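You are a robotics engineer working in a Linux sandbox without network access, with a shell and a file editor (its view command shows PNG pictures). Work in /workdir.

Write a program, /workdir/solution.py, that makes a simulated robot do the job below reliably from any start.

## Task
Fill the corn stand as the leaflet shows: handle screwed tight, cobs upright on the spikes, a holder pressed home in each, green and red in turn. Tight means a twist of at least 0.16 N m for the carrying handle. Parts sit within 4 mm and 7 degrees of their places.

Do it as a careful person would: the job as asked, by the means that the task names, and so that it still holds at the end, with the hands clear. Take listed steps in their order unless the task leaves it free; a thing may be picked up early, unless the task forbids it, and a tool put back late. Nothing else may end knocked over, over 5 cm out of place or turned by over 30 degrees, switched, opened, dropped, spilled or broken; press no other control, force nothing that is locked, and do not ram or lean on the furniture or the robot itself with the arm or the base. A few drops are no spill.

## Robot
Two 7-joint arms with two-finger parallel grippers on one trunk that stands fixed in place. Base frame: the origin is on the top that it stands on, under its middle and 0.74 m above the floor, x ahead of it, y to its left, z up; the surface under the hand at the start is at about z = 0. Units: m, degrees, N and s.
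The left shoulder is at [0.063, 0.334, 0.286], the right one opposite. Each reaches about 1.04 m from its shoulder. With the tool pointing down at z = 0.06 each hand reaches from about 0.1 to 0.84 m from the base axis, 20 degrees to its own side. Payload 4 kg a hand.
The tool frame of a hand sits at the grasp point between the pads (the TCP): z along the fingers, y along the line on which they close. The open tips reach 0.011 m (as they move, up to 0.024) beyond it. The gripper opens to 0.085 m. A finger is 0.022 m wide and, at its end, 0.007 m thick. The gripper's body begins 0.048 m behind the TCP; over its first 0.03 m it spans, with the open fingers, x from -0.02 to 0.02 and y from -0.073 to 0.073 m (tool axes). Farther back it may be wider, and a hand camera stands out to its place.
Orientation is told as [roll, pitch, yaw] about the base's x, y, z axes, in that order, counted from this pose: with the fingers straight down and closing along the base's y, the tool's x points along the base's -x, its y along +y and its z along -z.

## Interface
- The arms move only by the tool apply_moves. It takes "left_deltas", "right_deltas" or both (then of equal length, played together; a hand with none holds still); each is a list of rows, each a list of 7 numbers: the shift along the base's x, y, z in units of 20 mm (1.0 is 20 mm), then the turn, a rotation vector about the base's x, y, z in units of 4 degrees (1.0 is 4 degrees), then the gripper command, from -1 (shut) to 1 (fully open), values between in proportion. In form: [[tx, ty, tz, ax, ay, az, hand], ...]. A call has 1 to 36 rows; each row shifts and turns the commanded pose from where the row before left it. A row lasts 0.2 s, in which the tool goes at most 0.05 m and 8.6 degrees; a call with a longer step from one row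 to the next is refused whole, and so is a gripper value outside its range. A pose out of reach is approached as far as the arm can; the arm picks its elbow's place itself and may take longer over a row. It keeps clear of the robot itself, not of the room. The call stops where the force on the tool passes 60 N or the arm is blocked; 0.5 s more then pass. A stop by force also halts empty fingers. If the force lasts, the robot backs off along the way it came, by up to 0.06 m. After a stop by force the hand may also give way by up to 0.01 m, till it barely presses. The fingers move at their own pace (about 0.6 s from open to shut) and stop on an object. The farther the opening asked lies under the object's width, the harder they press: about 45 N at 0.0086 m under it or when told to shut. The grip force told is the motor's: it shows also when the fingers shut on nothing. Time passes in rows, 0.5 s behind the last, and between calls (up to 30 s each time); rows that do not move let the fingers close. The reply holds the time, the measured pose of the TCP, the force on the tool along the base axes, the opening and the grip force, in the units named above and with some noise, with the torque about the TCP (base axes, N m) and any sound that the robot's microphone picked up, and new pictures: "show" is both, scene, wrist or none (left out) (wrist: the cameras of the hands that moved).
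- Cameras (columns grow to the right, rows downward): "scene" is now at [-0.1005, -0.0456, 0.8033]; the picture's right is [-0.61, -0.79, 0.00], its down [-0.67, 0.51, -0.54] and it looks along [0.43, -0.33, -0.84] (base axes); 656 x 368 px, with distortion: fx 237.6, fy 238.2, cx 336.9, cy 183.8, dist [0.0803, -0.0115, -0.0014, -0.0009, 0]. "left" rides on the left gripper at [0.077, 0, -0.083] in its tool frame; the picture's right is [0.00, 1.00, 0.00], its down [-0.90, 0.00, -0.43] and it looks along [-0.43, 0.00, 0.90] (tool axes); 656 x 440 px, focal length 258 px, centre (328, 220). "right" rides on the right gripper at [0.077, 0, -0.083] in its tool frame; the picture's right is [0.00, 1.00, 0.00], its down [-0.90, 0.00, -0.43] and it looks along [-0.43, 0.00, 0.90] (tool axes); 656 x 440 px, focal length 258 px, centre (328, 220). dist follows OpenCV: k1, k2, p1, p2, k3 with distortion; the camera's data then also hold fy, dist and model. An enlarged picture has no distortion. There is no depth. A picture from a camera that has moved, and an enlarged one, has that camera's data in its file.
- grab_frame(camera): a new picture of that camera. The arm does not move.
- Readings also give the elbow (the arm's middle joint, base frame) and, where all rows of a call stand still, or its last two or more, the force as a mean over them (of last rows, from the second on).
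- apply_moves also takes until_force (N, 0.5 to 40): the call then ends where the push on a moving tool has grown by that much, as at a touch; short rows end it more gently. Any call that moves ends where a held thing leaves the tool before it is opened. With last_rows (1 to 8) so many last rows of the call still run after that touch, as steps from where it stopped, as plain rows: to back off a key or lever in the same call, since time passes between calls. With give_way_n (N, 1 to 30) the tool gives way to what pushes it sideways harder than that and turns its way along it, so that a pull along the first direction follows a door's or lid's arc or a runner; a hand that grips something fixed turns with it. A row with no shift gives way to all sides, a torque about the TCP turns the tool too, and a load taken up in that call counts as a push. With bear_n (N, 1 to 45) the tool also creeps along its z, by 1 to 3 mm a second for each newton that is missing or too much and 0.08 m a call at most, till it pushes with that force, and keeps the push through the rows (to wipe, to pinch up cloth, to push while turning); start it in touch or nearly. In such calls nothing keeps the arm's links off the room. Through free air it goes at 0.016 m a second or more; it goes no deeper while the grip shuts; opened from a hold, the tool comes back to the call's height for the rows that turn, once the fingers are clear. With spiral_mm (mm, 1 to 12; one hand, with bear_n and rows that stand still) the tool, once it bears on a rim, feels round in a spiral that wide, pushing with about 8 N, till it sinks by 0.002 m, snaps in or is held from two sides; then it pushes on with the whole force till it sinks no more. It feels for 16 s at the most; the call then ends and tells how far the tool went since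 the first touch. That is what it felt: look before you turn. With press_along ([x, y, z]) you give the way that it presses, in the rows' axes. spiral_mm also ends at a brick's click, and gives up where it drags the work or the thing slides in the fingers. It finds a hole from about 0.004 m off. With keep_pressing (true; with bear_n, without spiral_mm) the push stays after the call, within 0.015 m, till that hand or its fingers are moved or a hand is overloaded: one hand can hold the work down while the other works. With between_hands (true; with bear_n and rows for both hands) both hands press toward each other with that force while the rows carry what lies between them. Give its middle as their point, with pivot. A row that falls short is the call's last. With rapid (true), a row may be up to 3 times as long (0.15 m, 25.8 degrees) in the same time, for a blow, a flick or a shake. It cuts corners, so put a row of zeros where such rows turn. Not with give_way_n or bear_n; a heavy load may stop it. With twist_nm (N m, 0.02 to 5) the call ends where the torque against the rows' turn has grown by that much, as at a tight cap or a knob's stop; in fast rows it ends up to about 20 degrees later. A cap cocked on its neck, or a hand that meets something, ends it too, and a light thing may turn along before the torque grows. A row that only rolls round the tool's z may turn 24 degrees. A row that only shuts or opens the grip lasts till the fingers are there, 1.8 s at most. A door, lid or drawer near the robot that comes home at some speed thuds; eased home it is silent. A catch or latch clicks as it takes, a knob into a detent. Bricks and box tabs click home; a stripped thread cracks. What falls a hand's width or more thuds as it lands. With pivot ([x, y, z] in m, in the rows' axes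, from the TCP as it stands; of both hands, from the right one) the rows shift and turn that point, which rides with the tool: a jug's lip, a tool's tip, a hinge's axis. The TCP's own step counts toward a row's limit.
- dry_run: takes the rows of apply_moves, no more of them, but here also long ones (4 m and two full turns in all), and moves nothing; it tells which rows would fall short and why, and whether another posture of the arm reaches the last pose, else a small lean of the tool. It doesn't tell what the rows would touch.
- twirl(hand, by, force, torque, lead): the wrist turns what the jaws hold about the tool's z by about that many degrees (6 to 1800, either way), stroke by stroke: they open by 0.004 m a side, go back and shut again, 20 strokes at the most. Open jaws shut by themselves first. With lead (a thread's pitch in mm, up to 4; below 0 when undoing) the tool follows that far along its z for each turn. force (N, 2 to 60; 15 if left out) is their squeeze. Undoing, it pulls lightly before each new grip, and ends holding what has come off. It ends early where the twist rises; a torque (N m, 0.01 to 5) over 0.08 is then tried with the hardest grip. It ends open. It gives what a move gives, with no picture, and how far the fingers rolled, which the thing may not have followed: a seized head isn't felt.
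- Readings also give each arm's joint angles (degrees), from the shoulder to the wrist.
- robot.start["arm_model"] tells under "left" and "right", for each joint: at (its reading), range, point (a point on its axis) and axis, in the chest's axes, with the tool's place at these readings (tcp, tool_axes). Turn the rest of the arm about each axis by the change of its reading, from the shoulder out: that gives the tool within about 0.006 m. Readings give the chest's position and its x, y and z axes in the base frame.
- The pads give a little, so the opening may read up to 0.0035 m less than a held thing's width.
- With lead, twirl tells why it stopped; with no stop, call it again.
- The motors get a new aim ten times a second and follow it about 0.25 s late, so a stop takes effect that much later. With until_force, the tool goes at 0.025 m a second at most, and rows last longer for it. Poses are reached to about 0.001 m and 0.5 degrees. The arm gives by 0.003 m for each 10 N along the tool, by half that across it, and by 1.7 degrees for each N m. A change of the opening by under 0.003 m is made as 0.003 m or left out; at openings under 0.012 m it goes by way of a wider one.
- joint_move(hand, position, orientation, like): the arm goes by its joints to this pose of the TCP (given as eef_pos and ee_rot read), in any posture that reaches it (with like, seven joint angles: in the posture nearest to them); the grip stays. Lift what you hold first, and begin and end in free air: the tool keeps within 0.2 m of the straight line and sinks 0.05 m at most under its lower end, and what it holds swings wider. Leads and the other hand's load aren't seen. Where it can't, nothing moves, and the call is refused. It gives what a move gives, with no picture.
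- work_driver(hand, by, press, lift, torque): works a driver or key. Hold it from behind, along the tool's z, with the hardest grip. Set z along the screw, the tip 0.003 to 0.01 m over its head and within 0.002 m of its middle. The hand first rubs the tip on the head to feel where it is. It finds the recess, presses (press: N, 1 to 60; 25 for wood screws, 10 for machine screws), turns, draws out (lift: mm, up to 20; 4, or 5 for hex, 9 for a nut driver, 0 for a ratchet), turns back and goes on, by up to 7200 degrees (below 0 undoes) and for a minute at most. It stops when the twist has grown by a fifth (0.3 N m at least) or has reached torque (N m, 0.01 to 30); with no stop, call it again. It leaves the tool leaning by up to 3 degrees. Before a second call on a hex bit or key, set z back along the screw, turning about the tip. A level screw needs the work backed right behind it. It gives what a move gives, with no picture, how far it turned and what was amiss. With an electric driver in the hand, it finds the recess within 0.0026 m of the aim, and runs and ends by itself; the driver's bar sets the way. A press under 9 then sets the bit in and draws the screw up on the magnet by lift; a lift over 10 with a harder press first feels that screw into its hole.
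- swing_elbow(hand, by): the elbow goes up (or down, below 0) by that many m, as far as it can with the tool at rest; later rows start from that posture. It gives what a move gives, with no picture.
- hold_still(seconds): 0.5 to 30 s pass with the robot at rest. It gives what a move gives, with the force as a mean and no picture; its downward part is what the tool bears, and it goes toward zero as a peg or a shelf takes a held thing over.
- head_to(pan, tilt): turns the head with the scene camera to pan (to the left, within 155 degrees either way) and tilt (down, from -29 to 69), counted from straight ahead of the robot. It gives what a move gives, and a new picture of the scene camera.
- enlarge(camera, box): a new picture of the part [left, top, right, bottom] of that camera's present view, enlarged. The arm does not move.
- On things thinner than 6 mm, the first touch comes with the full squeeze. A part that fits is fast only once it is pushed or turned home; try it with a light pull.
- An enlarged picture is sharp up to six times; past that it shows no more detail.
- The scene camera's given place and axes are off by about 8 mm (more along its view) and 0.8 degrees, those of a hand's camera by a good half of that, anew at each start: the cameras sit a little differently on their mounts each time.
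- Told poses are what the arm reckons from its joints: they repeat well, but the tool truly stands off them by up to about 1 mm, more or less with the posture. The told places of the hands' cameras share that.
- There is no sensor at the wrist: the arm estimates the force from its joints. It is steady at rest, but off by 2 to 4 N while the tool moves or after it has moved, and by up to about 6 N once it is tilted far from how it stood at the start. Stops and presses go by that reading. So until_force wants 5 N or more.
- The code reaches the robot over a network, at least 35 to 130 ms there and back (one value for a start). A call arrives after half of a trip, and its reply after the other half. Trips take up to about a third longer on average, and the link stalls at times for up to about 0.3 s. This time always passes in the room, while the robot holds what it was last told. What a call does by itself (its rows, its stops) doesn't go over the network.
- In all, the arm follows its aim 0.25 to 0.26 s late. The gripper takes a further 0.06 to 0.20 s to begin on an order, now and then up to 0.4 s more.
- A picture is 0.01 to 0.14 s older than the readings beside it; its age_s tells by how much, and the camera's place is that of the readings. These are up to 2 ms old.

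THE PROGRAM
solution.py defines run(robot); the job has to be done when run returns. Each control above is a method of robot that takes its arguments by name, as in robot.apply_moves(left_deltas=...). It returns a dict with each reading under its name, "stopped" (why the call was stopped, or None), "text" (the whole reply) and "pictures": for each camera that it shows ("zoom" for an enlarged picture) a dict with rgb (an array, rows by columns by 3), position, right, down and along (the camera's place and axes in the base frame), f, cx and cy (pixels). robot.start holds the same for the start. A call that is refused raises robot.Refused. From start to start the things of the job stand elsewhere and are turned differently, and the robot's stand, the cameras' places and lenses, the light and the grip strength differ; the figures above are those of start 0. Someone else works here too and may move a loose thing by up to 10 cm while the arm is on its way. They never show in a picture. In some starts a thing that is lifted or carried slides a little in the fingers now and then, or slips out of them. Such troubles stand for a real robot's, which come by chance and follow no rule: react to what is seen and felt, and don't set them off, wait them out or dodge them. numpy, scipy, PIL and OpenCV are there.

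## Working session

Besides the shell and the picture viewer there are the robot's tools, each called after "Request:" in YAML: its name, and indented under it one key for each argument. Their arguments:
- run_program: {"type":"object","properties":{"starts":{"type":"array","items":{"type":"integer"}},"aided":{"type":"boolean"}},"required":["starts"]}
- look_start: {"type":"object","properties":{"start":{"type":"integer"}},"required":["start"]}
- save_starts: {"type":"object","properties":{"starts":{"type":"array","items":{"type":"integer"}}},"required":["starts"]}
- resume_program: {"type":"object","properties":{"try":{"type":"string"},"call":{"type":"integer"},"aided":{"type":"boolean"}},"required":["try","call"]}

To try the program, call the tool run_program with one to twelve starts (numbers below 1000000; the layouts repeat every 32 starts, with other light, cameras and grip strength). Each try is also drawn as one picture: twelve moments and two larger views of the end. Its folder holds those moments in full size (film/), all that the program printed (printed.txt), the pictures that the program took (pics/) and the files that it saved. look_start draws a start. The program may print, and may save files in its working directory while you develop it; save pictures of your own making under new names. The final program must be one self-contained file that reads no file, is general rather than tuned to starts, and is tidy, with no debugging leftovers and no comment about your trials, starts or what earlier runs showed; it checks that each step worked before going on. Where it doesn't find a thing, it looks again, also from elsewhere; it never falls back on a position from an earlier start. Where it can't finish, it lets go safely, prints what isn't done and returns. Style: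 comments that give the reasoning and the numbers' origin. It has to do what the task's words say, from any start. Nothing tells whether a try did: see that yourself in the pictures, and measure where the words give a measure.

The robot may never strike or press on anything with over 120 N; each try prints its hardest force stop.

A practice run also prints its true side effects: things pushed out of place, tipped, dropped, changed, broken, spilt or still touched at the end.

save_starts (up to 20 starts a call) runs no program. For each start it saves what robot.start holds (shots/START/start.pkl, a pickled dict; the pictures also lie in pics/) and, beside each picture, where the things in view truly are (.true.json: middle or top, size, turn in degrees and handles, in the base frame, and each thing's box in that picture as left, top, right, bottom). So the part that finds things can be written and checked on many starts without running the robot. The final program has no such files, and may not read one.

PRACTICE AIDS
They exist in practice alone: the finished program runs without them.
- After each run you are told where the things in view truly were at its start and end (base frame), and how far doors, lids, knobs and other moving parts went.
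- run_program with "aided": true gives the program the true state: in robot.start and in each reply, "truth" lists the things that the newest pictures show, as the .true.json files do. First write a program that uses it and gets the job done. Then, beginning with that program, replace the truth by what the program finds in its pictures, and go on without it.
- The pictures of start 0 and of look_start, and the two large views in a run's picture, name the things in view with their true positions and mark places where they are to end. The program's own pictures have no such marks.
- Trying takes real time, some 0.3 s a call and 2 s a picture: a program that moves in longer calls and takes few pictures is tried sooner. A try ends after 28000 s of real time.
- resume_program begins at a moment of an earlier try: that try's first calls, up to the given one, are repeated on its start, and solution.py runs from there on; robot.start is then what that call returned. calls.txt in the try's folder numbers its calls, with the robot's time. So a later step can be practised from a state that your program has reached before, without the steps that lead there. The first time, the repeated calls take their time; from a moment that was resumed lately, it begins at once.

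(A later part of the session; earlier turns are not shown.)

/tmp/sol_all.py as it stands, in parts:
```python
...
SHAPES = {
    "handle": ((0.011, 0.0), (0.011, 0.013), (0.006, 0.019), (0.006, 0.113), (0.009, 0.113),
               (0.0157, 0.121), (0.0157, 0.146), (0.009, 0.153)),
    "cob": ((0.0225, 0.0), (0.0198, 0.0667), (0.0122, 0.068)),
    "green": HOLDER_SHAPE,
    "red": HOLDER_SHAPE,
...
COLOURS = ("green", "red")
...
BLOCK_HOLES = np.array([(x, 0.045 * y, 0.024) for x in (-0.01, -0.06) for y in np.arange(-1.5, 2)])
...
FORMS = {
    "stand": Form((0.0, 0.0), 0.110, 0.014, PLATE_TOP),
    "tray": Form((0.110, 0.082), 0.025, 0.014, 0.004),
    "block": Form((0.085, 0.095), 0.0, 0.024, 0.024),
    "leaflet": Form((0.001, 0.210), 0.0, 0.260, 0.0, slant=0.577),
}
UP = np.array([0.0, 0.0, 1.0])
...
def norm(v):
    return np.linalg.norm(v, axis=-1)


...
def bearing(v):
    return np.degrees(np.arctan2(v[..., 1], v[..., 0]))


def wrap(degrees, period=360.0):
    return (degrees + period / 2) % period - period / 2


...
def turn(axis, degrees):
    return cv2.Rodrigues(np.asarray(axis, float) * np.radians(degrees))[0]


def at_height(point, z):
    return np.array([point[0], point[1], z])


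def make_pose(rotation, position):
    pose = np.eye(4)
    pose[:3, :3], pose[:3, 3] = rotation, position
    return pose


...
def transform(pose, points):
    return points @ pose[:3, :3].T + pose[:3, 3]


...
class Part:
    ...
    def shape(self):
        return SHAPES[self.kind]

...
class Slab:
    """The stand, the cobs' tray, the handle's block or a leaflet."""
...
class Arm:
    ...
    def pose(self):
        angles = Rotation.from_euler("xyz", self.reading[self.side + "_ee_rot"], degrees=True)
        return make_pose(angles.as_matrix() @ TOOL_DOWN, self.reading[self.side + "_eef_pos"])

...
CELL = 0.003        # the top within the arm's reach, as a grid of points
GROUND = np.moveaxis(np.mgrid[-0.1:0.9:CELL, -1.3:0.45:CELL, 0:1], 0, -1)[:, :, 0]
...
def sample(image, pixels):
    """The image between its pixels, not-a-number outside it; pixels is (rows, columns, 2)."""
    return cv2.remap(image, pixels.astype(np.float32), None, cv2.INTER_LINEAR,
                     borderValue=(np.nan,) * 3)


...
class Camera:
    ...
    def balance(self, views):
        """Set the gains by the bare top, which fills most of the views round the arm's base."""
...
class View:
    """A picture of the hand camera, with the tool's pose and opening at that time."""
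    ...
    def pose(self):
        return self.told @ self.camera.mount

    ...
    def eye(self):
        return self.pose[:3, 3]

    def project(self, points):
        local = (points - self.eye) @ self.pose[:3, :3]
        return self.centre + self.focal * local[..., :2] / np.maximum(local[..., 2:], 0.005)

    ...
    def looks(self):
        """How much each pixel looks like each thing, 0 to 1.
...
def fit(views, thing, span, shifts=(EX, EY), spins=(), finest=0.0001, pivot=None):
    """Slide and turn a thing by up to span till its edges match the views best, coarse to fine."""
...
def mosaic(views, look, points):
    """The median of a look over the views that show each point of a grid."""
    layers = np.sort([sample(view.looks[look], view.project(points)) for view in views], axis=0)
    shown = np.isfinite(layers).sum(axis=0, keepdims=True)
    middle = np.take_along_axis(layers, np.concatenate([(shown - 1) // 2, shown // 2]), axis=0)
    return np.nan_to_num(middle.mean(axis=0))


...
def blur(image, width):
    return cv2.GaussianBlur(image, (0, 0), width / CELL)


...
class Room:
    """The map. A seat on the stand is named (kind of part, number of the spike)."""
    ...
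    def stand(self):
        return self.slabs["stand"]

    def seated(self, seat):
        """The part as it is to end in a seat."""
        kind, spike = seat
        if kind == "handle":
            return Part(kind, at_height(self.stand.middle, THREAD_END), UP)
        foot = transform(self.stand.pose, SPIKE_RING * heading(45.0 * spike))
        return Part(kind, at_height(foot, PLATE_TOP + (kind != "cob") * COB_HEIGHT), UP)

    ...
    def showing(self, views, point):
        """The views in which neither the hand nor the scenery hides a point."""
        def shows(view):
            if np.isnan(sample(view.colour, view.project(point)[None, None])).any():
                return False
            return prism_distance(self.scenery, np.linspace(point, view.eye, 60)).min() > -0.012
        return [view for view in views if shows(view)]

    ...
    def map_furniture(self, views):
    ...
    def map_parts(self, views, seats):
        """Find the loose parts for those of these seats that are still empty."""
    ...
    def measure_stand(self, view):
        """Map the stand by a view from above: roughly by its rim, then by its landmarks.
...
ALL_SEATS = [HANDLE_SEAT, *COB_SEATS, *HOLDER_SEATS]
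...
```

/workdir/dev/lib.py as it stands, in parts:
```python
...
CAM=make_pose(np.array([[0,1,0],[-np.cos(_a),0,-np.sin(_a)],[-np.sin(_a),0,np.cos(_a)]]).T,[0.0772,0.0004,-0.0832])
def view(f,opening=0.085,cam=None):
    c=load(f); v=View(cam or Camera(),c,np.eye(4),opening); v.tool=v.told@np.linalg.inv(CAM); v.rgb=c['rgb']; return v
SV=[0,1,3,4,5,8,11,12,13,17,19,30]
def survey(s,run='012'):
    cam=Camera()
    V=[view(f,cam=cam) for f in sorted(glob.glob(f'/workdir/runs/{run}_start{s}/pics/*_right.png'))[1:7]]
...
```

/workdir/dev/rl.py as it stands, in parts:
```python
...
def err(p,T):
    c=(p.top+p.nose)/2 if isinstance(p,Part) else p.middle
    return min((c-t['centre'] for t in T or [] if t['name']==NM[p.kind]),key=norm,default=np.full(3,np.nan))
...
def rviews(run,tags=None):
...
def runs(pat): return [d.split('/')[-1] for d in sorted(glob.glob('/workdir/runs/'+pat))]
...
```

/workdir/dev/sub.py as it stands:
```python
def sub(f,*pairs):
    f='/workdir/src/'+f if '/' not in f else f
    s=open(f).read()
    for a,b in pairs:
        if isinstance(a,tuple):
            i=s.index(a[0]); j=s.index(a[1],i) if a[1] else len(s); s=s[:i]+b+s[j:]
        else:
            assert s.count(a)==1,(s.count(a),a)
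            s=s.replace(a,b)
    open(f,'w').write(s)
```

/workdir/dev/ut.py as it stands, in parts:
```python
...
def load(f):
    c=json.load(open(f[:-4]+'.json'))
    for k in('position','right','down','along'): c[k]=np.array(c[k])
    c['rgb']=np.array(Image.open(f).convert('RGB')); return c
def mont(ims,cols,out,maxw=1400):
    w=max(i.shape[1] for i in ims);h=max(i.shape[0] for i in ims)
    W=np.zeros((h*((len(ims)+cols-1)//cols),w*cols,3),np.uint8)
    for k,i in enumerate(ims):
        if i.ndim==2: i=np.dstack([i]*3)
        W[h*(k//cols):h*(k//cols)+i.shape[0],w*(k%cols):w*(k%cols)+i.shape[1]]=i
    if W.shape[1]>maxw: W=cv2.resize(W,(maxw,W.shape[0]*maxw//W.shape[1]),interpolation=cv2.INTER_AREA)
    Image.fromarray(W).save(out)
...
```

```bash
cd /workdir && cat > dev/t_slip.py <<'E'
import glob,sys,re
for f in sorted(sum((glob.glob(f'/workdir/runs/{p}/log.txt') for p in sys.argv[1:]),[])):
    L=[re.sub(' +',' ',l).strip() for l in open(f)]; n=0
    for i,l in enumerate(L):
        if ' >pick' in l: n+=1; pk=l
        if ' lower ' in l: tl=int(l.split()[0])
        if 'slipped' in l and 'slipped' not in L[i-1]:
            snd=[x.split('SOUND')[1] for x in L[i-3:i+9] if 'SOUND' in x]
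            nxt=next((x for x in L[i:] if ' >pick' in x),'')
            print(f.split('/')[-2],'pick',n,l.split()[1],'dt',int(l.split()[0])-tl,pk.split(None,2)[2][:26],snd,'->',nxt.split(None,2)[-1][:52])
E
python dev/t_slip.py '01[3-9]*' '020*'
```

```text
014_start34 pick 7 !pick dt 1 cob([366.2 -39.4 4. ] [0.  [] -> cob([ 368.5 -106.5 4. ] [0. 0. 1.] m0.78) plan
015_start62 pick 7 !rise dt 3 cob([ 366.4 -187.5 4. ] [0 [] -> cob([360.2 -50.7 4. ] [0. 0. 1.] m0.91) plan
019_start38 pick 3 !rise dt 3 cob([ 381.7 -390.9 4. ] [0 [] -> cob([ 382.2 -391.5 4. ] [0. 0. 1.] m0.73) plan
019_start38 pick 7 !rise dt 3 cob([ 300.2 -254.6 4. ] [0 [] -> cob([ 309.4 -266.9 4. ] [0. 0. 1.] m0.81) plan
019_start38 pick 11 !lower dt 13 green([ 243.4 -974.1 10.8] [] -> green([ 98.9 -839.6 10.8] [-0.13 -0.984 -0.122] m0.8
019_start39 pick 3 !pick dt 2 cob([ 355.8 -246.3 4. ] [0 [] -> cob([ 432.4 -385.1 4. ] [0. 0. 1.] m0.85) plan
019_start40 pick 12 !travel dt 8 red([ 44.1 -598.2 10.8] [- [' heard: thud'] -> red([ 346. -743.3 10.8] [ 0.941 0.317 -0.122] m0.80)
019_start40 pick 13 !rise dt 3 red([ 346. -743.3 10.8] [  [' heard: thud'] -> red([ 375.5 -734.4 10.8] [ 0.954 0.274 -0.122] m0.79
019_start62 pick 8 !travel dt 8 red([ 398.5 -504.2 10.8] [ [' heard: thud'] -> cob([360. -50.5 4. ] [0. 0. 1.] m0.88) plan
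019_start62 pick 10 !rise dt 4 cob([ 367. -187.6 4. ] [0. [] -> cob([ 365.9 -187.9 4. ] [0. 0. 1.] m0.85) plan
019_start62 pick 14 !rise dt 3 green([ 44.1 -478.8 10.8]  [] -> green([ 19.6 -526.1 10.8] [-0.426 -0.896 -0.122] m0.
019_start62 pick 21 !rise dt 3 green([ 147.6 -484.4 10.8] [] -> green([ 147.2 -483. 10.8] [ 0.317 0.941 -0.122] m0.7
020_start65 pick 3 !pick dt 2 cob([ 355.5 -393.8 4. ] [0 [] -> cob([ 437.7 -395.2 4. ] [0. 0. 1.] m0.89) plan
020_start67 pick 11 !travel dt 4 green([ 298.5 -737.4 24. ] [] -> green([ 254.4 -734.8 24. ] [0. 0. 1.] m0.57) plan
020_start67 pick 12 !travel dt 5 green([ 254.4 -734.8 24. ] [] -> green([ 87.7 -790.9 10.8] [-0.959 0.254 -0.122] m0.7
020_start70 pick 2 !travel dt 5 cob([ 382.8 -254.7 4. ] [0 [' heard: thud'] -> cob([ 381.8 -390.5 4. ] [0. 0. 1.] m0.83) plan
020_start70 pick 9 !rise dt 3 cob([ 217.3 -389.5 4. ] [0 [] -> cob([ 225.6 -392.6 4. ] [0. 0. 1.] m0.75) plan
020_start72 pick 7 !rise dt 3 cob([322.4 -61.7 4. ] [0.  [] -> cob([320.3 -60.8 4. ] [0. 0. 1.] m0.85) plan
020_start72 pick 19 !travel dt 6 red([ 242.8 -823.1 10.8] [ [' heard: thud'] -> red([ 477.6 -793.7 10.8] [ 0.993 -0.008 -0.122] m0.8
```

```bash
cd /workdir/dev && python - <<'E'
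from sub import sub
sub('/workdir/dev/lib.py',("c=load(f); v=View(","c=load(f)\n    if AUG[0]:\n        ref=np.median(cv2.imread(f.rsplit('/',1)[0]+'/000_right.png')[:250,:,1]); c['rgb']=np.uint8(np.clip(c['rgb']*(AUG[0]/ref),0,255))\n    v=View("),("def view(","import os; AUG=[float(os.environ.get('AUG',0))]\ndef view("))
E
cat > t_seat.py <<'E'
from rl import *
from multiprocessing import Pool
def one(r):
  o=[]
  for v in list(rviews(r,['inspect_stand']))[::2][:12]:
    R=v.room; st=R.stand
    if not R.measure_stand(v): print('no stand',v.file); continue
    if norm(R.stand.middle-st.middle)>.0015 or abs(wrap(bearing(R.stand.pose[:3,0])-bearing(st.pose[:3,0])))>1: print('moved',v.file,(R.stand.middle-st.middle)*1000)
    for seat in ALL_SEATS:
        w=R.seated(seat); e=err(w,v.truth); there=norm(e)<.005
        if seat[0]=='red' and not there and seat in R.filled: continue
        if seat[0]=='cob' and any((c,seat[1]) in R.filled for c in COLOURS): continue
        f=fit([v],w,.006); o.append((seat[0],bool(there),f.match,norm(f.foot-w.foot)*1000))
  return o
O=sum(Pool(2).map(one,runs(sys.argv[1])),[])
for k in SHAPES:
    for t in (True,False):
        x=np.array([o[2:] for o in O if o[0]==k and o[1]==t])
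        if len(x): print(k,t,len(x),'match',np.percentile(x[:,0],[0,5,50,95,100]).round(2),'d',np.percentile(x[:,1],[0,5,50,95,100]).round(1),'' if t else 'near max %.2f'%x[x[:,1]<3,0].max(initial=0))
E
time python t_seat.py '020*'; AUG=200 python t_seat.py '020*'
```

```text
moved /workdir/runs/020_start71/pics/071_zoom.png [-4.4596  3.269   0.    ]
moved /workdir/runs/020_start64/pics/036_zoom.png [ 1.6844 -1.5328  0.    ]
moved /workdir/runs/020_start68/pics/037_zoom.png [ 2.5903 -0.8269  0.    ]
moved /workdir/runs/020_start68/pics/114_zoom.png [1.8771 0.2615 0.    ]
moved /workdir/runs/020_start68/pics/255_zoom.png [-3.5831  3.4322  0.    ]
moved /workdir/runs/020_start68/pics/343_zoom.png [ 2.2278 -1.427   0.    ]
moved /workdir/runs/020_start72/pics/036_zoom.png [ 1.8106 -1.4879  0.    ]
moved /workdir/runs/020_start72/pics/227_zoom.png [-1.149  -1.1477  0.    ]
handle True 88 match [0.84 0.84 0.85 0.85 0.85] d [0.  0.1 0.5 1.  1.2] 
handle False 11 match [0.29 0.29 0.36 0.44 0.45] d [ 7.4  7.5  9.  10.4 10.6] near max 0.00
cob True 315 match [0.45 0.59 0.8  0.88 0.91] d [0.  0.1 0.5 0.9 1.3] 
cob False 317 match [0.03 0.05 0.19 0.34 0.35] d [ 0.6  2.5  8.8 10.8 12.7] near max 0.07
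green True 78 match [0.66 0.67 0.76 0.8  0.81] d [0.  0.1 0.4 0.8 1.2] 
green False 318 match [-0.    0.    0.    0.03  0.05] d [ 0.   0.   1.1  9.  11.7] near max 0.05
red True 51 match [0.64 0.66 0.75 0.78 0.79] d [0.1 0.2 0.5 1.1 1.3] 
red False 315 match [-0.    0.    0.    0.04  0.05] d [ 0.   0.   0.   8.5 11.6] near max 0.02
moved /workdir/runs/020_start71/pics/071_zoom.png [-4.4494  3.2701  0.    ]
moved /workdir/runs/020_start64/pics/036_zoom.png [ 1.6887 -1.5436  0.    ]
moved /workdir/runs/020_start68/pics/037_zoom.png [ 2.5898 -0.8247  0.    ]
moved /workdir/runs/020_start68/pics/114_zoom.png [1.8776 0.2639 0.    ]
moved /workdir/runs/020_start68/pics/255_zoom.png [-3.5835  3.433   0.    ]
moved /workdir/runs/020_start68/pics/343_zoom.png [ 2.2277 -1.4275  0.    ]
moved /workdir/runs/020_start72/pics/036_zoom.png [ 1.8061 -1.4859  0.    ]
moved /workdir/runs/020_start72/pics/227_zoom.png [-1.0256 -1.1257  0.    ]
handle True 88 match [0.84 0.84 0.85 0.85 0.85] d [0.  0.2 0.6 1.  1.5] 
handle False 11 match [0.29 0.3  0.37 0.46 0.47] d [ 7.4  7.4  9.  10.5 10.6] near max 0.00
cob True 315 match [0.39 0.44 0.67 0.88 0.89] d [0.  0.1 0.5 1.2 2.1] 
cob False 317 match [0.02 0.05 0.19 0.34 0.37] d [ 0.5  2.5  8.9 11.  13.1] near max 0.08
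green True 78 match [0.5  0.51 0.72 0.8  0.8 ] d [0.  0.1 0.4 1.  1.5] 
green False 318 match [0.   0.   0.01 0.06 0.12] d [ 0.   1.   5.5 10.5 13.1] near max 0.04
red True 51 match [0.49 0.53 0.67 0.75 0.76] d [0.2 0.2 0.5 1.2 1.3] 
red False 315 match [-0.    0.    0.    0.05  0.07] d [ 0.   0.   0.   8.8 12.2] near max 0.03
real	0m25.817s
user	0m43.440s
sys	0m2.008s
```

```bash
cd /workdir/dev && cat t_la.py t_rooms.py; cat > t_sv.py <<'E'
from rl import *
from multiprocessing import Pool
def one(r):
    A=list(rviews(r,['survey','calibrate_camera','inspect_stand'])); n=next(i for i,v in enumerate(A) if v.tag!='survey'); V=A[:n]
    R0=next(v for v in A if v.tag=='inspect_stand').room
    cam=V[0].camera
    for v in V: v.camera=cam
    cam.balance(V); R=Room(np.array([.06,-.33,.286])); t=time.process_time()
    try: R.map_furniture(V); R.map_parts(V,ALL_SEATS)
    except Trouble as e: return f'{r} {e}'
    T=sum((v.truth or [] for v in V),[]); o=r[4:]+' t%.0f'%(time.process_time()-t)
    for k,s in R.slabs.items(): o+=' %s %.0f/%.0f m%.2f'%(k,norm(s.middle-R0.slabs[k].middle)*1000,wrap(bearing(s.pose[:3,0])-bearing(R0.slabs[k].pose[:3,0]),180),s.match)
    o+=' sc %.0f'%(np.abs(np.array(R.scenery)-R0.scenery)[3:,:2].max()*1000)
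    for k in SHAPES:
        P=[p for p in R.loose if p.kind==k]
        o+=' |%s %d m%.2f e%.1f'%(k[0],len(P),min([p.match for p in P],default=0),max([norm(err(p,T))*1000 for p in P],default=0))
    return o
for o in Pool(2).imap(one,sum((runs(a) for a in sys.argv[1:]),[])): print(o)
E
python t_sv.py '020*'; AUG=200 python t_sv.py '020*' '019*'; AUG=200 python t_la.py '020*' cob green red handle | tail -12
```

```text
from rl import *
o={}
for r in runs(sys.argv[1]):
  for v in rviews(r,['look_again']):
    p=central(v,v.room.loose)
    if p.kind not in sys.argv[2]: continue
    f=best_fit([v],[p],.009); e=err(f,v.truth); a=unit(f.axis*[1,1,0]+1e-9)
    if norm(e)<.02: o.setdefault(p.kind,[]).append((e@a*1000,e@np.cross(UP,a)*1000,f.match))
for k,x in o.items(): x=np.array(x); print(k,len(x),'mean',x.mean(0).round(2),'sd',x.std(0).round(2),'max',np.abs(x).max(0).round(2),'min m',x[:,2].min())
from rl import *
from multiprocessing import Pool
import os
def one(r):
    V=survey(int(r.split('start')[1]),r[:3]) if r[:3]<'014' else list(itertools.islice(rviews(r,['survey']),6))
    R=Room(np.array([.06,-.33,.286])); R.map_furniture(V); R.map_parts(V,ALL_SEATS)
    print(r,[sum(p.kind==k for p in R.loose) for k in SHAPES],end='; ',flush=True)
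    return int(r.split('start')[1])%32,R
cv2.setNumThreads(1); D=pickle.load(open('rooms.pkl','rb')) if os.path.exists('rooms.pkl') else {}
D.update(Pool(2).map(one,[r for a in sys.argv[1:] for r in runs(a)])); pickle.dump(D,open('rooms.pkl','wb'))
start64 t11 stand 0/5 m0.59 tray 0/0 m0.52 block 0/0 m0.22 sc 3 |h 1 m0.77 e0.7 |c 8 m0.50 e3.1 |g 4 m0.69 e2.4 |r 4 m0.68 e107.9
start65 t11 stand 0/0 m0.85 tray 0/0 m0.73 block 0/0 m0.27 sc 0 |h 1 m0.81 e1.1 |c 8 m0.70 e0.8 |g 4 m0.77 e2.7 |r 4 m0.70 e1.9
start66 t13 stand 0/-0 m0.63 tray 0/0 m0.77 block 0/0 m0.24 sc 0 |h 1 m0.81 e0.8 |c 8 m0.60 e2.5 |g 4 m0.71 e1.9 |r 4 m0.74 e355.7
start67 t12 stand 0/-0 m0.83 tray 0/0 m0.68 block 0/0 m0.26 sc 3 |h 1 m0.80 e2.7 |c 8 m0.52 e1.2 |g 4 m0.72 e2.2 |r 4 m0.62 e3.6
start68 t16 stand 0/0 m0.60 tray 0/0 m0.73 block 0/0 m0.27 sc 0 |h 1 m0.79 e0.6 |c 8 m0.48 e216.2 |g 4 m0.75 e2.2 |r 4 m0.78 e1.8
start69 t12 stand 0/0 m0.86 tray 0/0 m0.71 block 0/0 m0.27 sc 0 |h 1 m0.82 e0.9 |c 8 m0.73 e1.2 |g 4 m0.76 e1.8 |r 4 m0.48 e2.4
start70 t11 stand 0/0 m0.81 tray 0/0 m0.70 block 0/0 m0.26 sc 0 |h 1 m0.80 e1.3 |c 8 m0.62 e1.1 |g 4 m0.74 e2.2 |r 4 m0.80 e1.5
start71 t12 stand 0/-0 m0.86 tray 0/0 m0.73 block 0/0 m0.22 sc 0 |h 1 m0.81 e1.2 |c 8 m0.71 e0.9 |g 4 m0.62 e2.2 |r 4 m0.81 e323.8
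start72 t8 stand 0/-0 m0.62 tray 0/0 m0.78 block 0/0 m0.26 sc 0 |h 1 m0.82 e0.6 |c 8 m0.54 e3.3 |g 4 m0.71 e3.6 |r 4 m0.70 e3.2
start64 t12 stand 0/5 m0.61 tray 0/0 m0.79 block 0/0 m0.22 sc 3 |h 1 m0.77 e0.8 |c 8 m0.51 e3.2 |g 4 m0.69 e2.1 |r 4 m0.68 e107.8
start65 t15 stand 0/0 m0.87 tray 0/0 m0.74 block 312/-90 m0.25 sc 1 |h 1 m0.79 e331.0 |c 8 m0.74 e1.0 |g 4 m0.77 e2.7 |r 3 m0.70 e1.9
start66 t23 stand 0/-0 m0.65 tray 0/0 m0.78 block 0/0 m0.21 sc 0 |h 1 m0.81 e0.8 |c 8 m0.41 e21.0 |g 4 m0.71 e1.9 |r 4 m0.75 e355.7
start67 t12 stand 0/-0 m0.85 tray 0/-0 m0.70 block 0/-0 m0.20 sc 0 |h 1 m0.80 e2.5 |c 8 m0.44 e1.2 |g 4 m0.73 e2.2 |r 4 m0.62 e3.6
start68 t14 stand 0/0 m0.60 tray 39/-90 m0.47 block 0/-0 m0.26 sc 1 |h 1 m0.79 e0.6 |c 8 m0.49 e216.3 |g 4 m0.75 e2.2 |r 4 m0.78 e1.8
start69 t12 stand 0/0 m0.88 tray 0/0 m0.65 block 1/0 m0.21 sc 12 |h 1 m0.82 e0.8 |c 8 m0.68 e1.0 |g 4 m0.75 e1.8 |r 4 m0.49 e2.1
start70 t13 stand 0/0 m0.83 tray 0/0 m0.71 block 0/0 m0.25 sc 54 |h 1 m0.81 e1.3 |c 8 m0.59 e1.1 |g 4 m0.74 e2.2 |r 4 m0.80 e1.5
start71 t27 stand 0/-0 m0.90 tray 1/0 m0.74 block 191/-5 m0.13 sc 3 |h 1 m0.78 e257.0 |c 8 m0.55 e0.7 |g 3 m0.80 e1.8 |r 4 m0.80 e323.5
start72 t10 stand 0/-0 m0.66 tray 0/0 m0.78 block 0/0 m0.24 sc 9 |h 1 m0.82 e0.8 |c 8 m0.40 e232.0 |g 4 m0.73 e3.7 |r 4 m0.70 e3.1
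start34 t16 stand 0/-0 m0.67 tray 3/-2 m0.59 block 0/-0 m0.21 sc 3 |h 1 m0.82 e0.6 |c 8 m0.41 e19.1 |g 4 m0.76 e1.6 |r 4 m0.76 e356.5
start37 t16 stand 1/0 m0.68 tray 0/0 m0.72 block 0/-0 m0.21 sc 3 |h 1 m0.82 e0.6 |c 8 m0.58 e1.4 |g 4 m0.56 e2.5 |r 4 m0.68 e1.9
start38 t17 stand 0/-0 m0.83 tray 0/0 m0.71 block 0/-0 m0.19 sc 6 |h 1 m0.80 e0.6 |c 8 m0.57 e1.3 |g 4 m0.72 e1.5 |r 4 m0.79 e2.0
start39 t21 stand 0/0 m0.85 tray 1/-0 m0.74 block 0/0 m0.15 sc 6 |h 1 m0.81 e0.7 |c 8 m0.55 e1.1 |g 4 m0.60 e1.6 |r 4 m0.80 e323.1
start40 t26 stand 0/-0 m0.68 tray 0/-0 m0.57 block 0/0 m0.23 sc 708 |h 1 m0.81 e0.8 |c 8 m0.40 e368.1 |g 4 m0.68 e3.0 |r 4 m0.70 e3.5
start62 t16 stand 0/0 m0.73 tray 0/0 m0.76 block 0/0 m0.26 sc 51 |h 1 m0.80 e0.6 |c 8 m0.48 e1.6 |g 4 m0.72 e2.7 |r 4 m0.63 e2.1
cob 79 mean [0.02 0.03 0.8 ] sd [0.42 0.38 0.08] max [1.18 1.12 0.89] min m 0.3739003139703438
```

```bash
cd /workdir/dev && cat > t1.py <<'E'
from rl import *
from multiprocessing import Pool
def find_block(R,views):
    top=GROUND+FORMS['block'].height*UP
    dark=mosaic(views,'dark',top); 
    spots=np.clip(blur(dark,.002)-cv2.medianBlur(dark,5),-.1,.1)
    rough=blur(np.abs(spots),.012)
    spots=blur(np.clip(dark-cv2.medianBlur(dark,5),-.2,.2),.002)
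    spots=np.minimum(spots,.08)-1.0*rough
    best=[]
    pad=np.pad(spots,40)
    for yaw in range(0,180,2):
        H=(BLOCK_HOLES-BLOCK_HOLES.mean(0))@turn(UP,yaw).T
        s=sum(pad[40+i:40+i+spots.shape[0],40+j:40+j+spots.shape[1]] for i,j in np.round(H[:,:2]/CELL).astype(int))
        best.append(s)
    return np.array(best),spots
def one(r):
    A=list(rviews(r,['survey','calibrate_camera','inspect_stand'])); n=next(i for i,v in enumerate(A) if v.tag!='survey'); V=A[:n]
    R0=next(v for v in A if v.tag=='inspect_stand').room
    S,sp=find_block(R0,V); c=transform(R0.slabs['block'].pose,BLOCK_HOLES.mean(0)); M=S.max(0); d=norm(GROUND-at_height(c,0))
    k=np.unravel_index(S.argmax(),S.shape)
    return '%s true %.2f near %.2f other %.2f  err %.0f yaw %d'%(r,M[d<.01].max(),M[(d>.02)&(d<.12)].max(),M[d>.12].max(),d[k[1:]]*1000,k[0]*2),sp
ims=[]
for o,sp in Pool(2).imap(one,sum((runs(a) for a in sys.argv[1:]),[])): print(o); ims.append(np.uint8(np.clip(128+sp*1500,0,255)))
mont(ims[:4],2,'/tmp/a.png')
E
python t1.py '020*' '019*'; AUG=200 python t1.py '020*'
```

```text
020_start64 true 0.51 near 0.38 other 0.29  err 2 yaw 2
020_start65 true 0.45 near 0.33 other 0.30  err 2 yaw 0
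020_start66 true 0.51 near 0.36 other 0.29  err 2 yaw 0
020_start67 true 0.47 near 0.32 other 0.30  err 3 yaw 0
020_start68 true 0.46 near 0.36 other 0.33  err 1 yaw 0
020_start69 true 0.49 near 0.41 other 0.28  err 1 yaw 0
020_start70 true 0.50 near 0.36 other 0.29  err 2 yaw 0
020_start71 true 0.48 near 0.34 other 0.30  err 2 yaw 0
020_start72 true 0.43 near 0.39 other 0.31  err 1 yaw 0
019_start34 true 0.50 near 0.36 other 0.28  err 1 yaw 0
019_start37 true 0.48 near 0.36 other 0.28  err 0 yaw 0
019_start38 true 0.50 near 0.33 other 0.27  err 2 yaw 0
019_start39 true 0.50 near 0.35 other 0.28  err 1 yaw 0
019_start40 true 0.46 near 0.36 other 0.28  err 1 yaw 178
019_start62 true 0.46 near 0.33 other 0.30  err 1 yaw 0
020_start64 true 0.51 near 0.38 other 0.30  err 2 yaw 2
020_start65 true 0.45 near 0.33 other 0.32  err 2 yaw 0
020_start66 true 0.50 near 0.35 other 0.30  err 2 yaw 0
020_start67 true 0.47 near 0.31 other 0.30  err 3 yaw 0
020_start68 true 0.46 near 0.36 other 0.33  err 1 yaw 0
020_start69 true 0.49 near 0.41 other 0.30  err 2 yaw 0
020_start70 true 0.50 near 0.36 other 0.30  err 2 yaw 0
020_start71 true 0.49 near 0.36 other 0.31  err 2 yaw 0
020_start72 true 0.43 near 0.39 other 0.30  err 1 yaw 0
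```

```bash
cd /workdir/dev && cat > t1.py <<'E'
from rl import *
from multiprocessing import Pool
def find_block(R,views):
    top=GROUND+FORMS['block'].height*UP; out=[]
    for view in views:
        dark=np.nan_to_num(sample(view.looks['dark'],view.project(top)))
        spots=np.clip(dark-cv2.medianBlur(dark,5),-.2,.2)
        spots=np.minimum(blur(spots,.002),.08)-blur(np.abs(spots),.012)
        def score(yaw):
            cells=np.round(BLOCK_HOLES@turn(UP,yaw).T/CELL).astype(int)
            s=sum(np.roll(spots,-cell[:2],axis=(0,1)) for cell in cells)
            return Slab('block',make_pose(turn(UP,yaw),GROUND.reshape(-1,3)[s.argmax()]),s.max())
        out+=[max(map(score,yaws),key=lambda b:b.match) for yaws in (range(-90,90,2),range(90,270,2))]
    return out
def one(r):
    A=list(rviews(r,['survey','calibrate_camera','inspect_stand'])); n=next(i for i,v in enumerate(A) if v.tag!='survey'); V=A[:n]
    R0=next(v for v in A if v.tag=='inspect_stand').room
    if UNCAL:
        for v in V: v.camera.mount=np.eye(4)
    for v in V: v.looks['block']=v.looks['handle']
    t=time.process_time(); B=find_block(R0,V); t=time.process_time()-t; o=[]
    for b in B:
        S=R0.showing(V,b.middle)
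        m=fit(S,b,.006,finest=.001).match if S else 0
        o.append((b.match+m,b.match,m,norm(b.middle-R0.slabs['block'].middle)*1000))
    o.sort(reverse=True)
    return r+' t%.1f '%t+' | '.join('%.2f %.2f %.2f e%.0f'%x for x in [x for x in o if x[3]<20][:2]+[x for x in o if x[3]>20][:2])
UNCAL=int(sys.argv[1])
for o in Pool(2).imap(one,sum((runs(a) for a in sys.argv[2:]),[])): print(o)
E
python t1.py 1 '020*' '019*'; AUG=200 python t1.py 0 '020*'
```

```text
020_start64 t1.4 1.26 0.47 0.79 e3 | 1.20 0.41 0.79 e3 | 1.03 0.47 0.56 e75 | 0.97 0.41 0.56 e75
020_start65 t1.9 1.20 0.41 0.79 e5 | 1.15 0.36 0.79 e11 | 0.99 0.41 0.59 e70 | 0.94 0.35 0.59 e70
020_start66 t1.4 1.26 0.47 0.79 e5 | 1.19 0.41 0.79 e5 | 1.03 0.47 0.56 e76 | 0.97 0.41 0.57 e73
020_start67 t1.7 1.19 0.43 0.76 e5 | 1.17 0.41 0.76 e9 | 0.97 0.43 0.54 e66 | 0.95 0.41 0.54 e69
020_start68 t1.4 1.18 0.41 0.77 e3 | 1.12 0.35 0.77 e3 | 0.92 0.40 0.52 e72 | 0.89 0.35 0.54 e69
020_start69 t1.9 1.18 0.44 0.73 e6 | 1.17 0.45 0.72 e8 | 1.02 0.45 0.57 e69 | 1.01 0.44 0.57 e62
020_start70 t1.4 1.20 0.46 0.74 e2 | 1.19 0.45 0.74 e8 | 1.07 0.46 0.61 e70 | 1.00 0.38 0.62 e64
020_start71 t2.0 1.21 0.42 0.78 e4 | 1.19 0.43 0.77 e11 | 1.02 0.42 0.60 e73 | 1.02 0.42 0.60 e74
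020_start72 t1.5 1.16 0.36 0.80 e7 | 1.02 0.23 0.80 e4 | 0.96 0.38 0.58 e68 | 0.84 0.23 0.61 e71
019_start34 t1.9 1.25 0.46 0.79 e4 | 1.18 0.40 0.78 e7 | 1.02 0.46 0.56 e76 | 0.94 0.39 0.54 e73
019_start37 t1.4 1.17 0.43 0.74 e4 | 1.16 0.42 0.74 e7 | 0.99 0.43 0.57 e74 | 0.99 0.42 0.56 e71
019_start38 t1.5 1.23 0.46 0.77 e14 | 1.22 0.46 0.76 e12 | 1.01 0.46 0.56 e79 | 1.01 0.45 0.56 e77
019_start39 t2.0 1.21 0.45 0.76 e4 | 1.20 0.44 0.76 e7 | 1.02 0.45 0.57 e73 | 1.01 0.44 0.57 e68
019_start40 t1.4 1.22 0.42 0.80 e9 | 1.04 0.24 0.80 e9 | 0.97 0.42 0.55 e77 | 0.89 0.23 0.66 e686
019_start62 t1.4 1.19 0.40 0.78 e4 | 1.13 0.35 0.77 e6 | 1.00 0.40 0.59 e69 | 0.96 0.35 0.60 e75
020_start64 t1.0 1.27 0.47 0.80 e2 | 1.26 0.46 0.80 e2 | 1.07 0.47 0.61 e69 | 1.05 0.46 0.59 e69
020_start65 t1.7 1.19 0.38 0.81 e3 | 1.17 0.39 0.78 e4 | 0.99 0.39 0.60 e70 | 0.98 0.38 0.60 e70
020_start66 t1.1 1.25 0.46 0.79 e1 | 1.24 0.45 0.79 e1 | 1.06 0.46 0.59 e70 | 1.04 0.45 0.59 e70
020_start67 t1.3 1.23 0.43 0.80 e1 | 1.22 0.42 0.80 e1 | 1.02 0.43 0.59 e68 | 1.01 0.42 0.59 e68
020_start68 t1.1 1.19 0.40 0.78 e3 | 1.17 0.41 0.76 e0 | 0.98 0.40 0.58 e69 | 0.95 0.41 0.54 e72
020_start69 t1.4 1.26 0.47 0.79 e2 | 1.26 0.47 0.79 e2 | 1.04 0.46 0.58 e71 | 1.04 0.46 0.58 e71
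020_start70 t1.1 1.26 0.45 0.81 e2 | 1.26 0.45 0.81 e2 | 1.05 0.45 0.60 e70 | 1.05 0.45 0.60 e67
020_start71 t1.4 1.27 0.46 0.81 e2 | 1.24 0.44 0.81 e2 | 1.10 0.46 0.64 e67 | 1.07 0.43 0.64 e71
020_start72 t1.2 1.20 0.40 0.80 e2 | 1.19 0.38 0.80 e2 | 0.98 0.38 0.59 e68 | 0.97 0.40 0.58 e71
```

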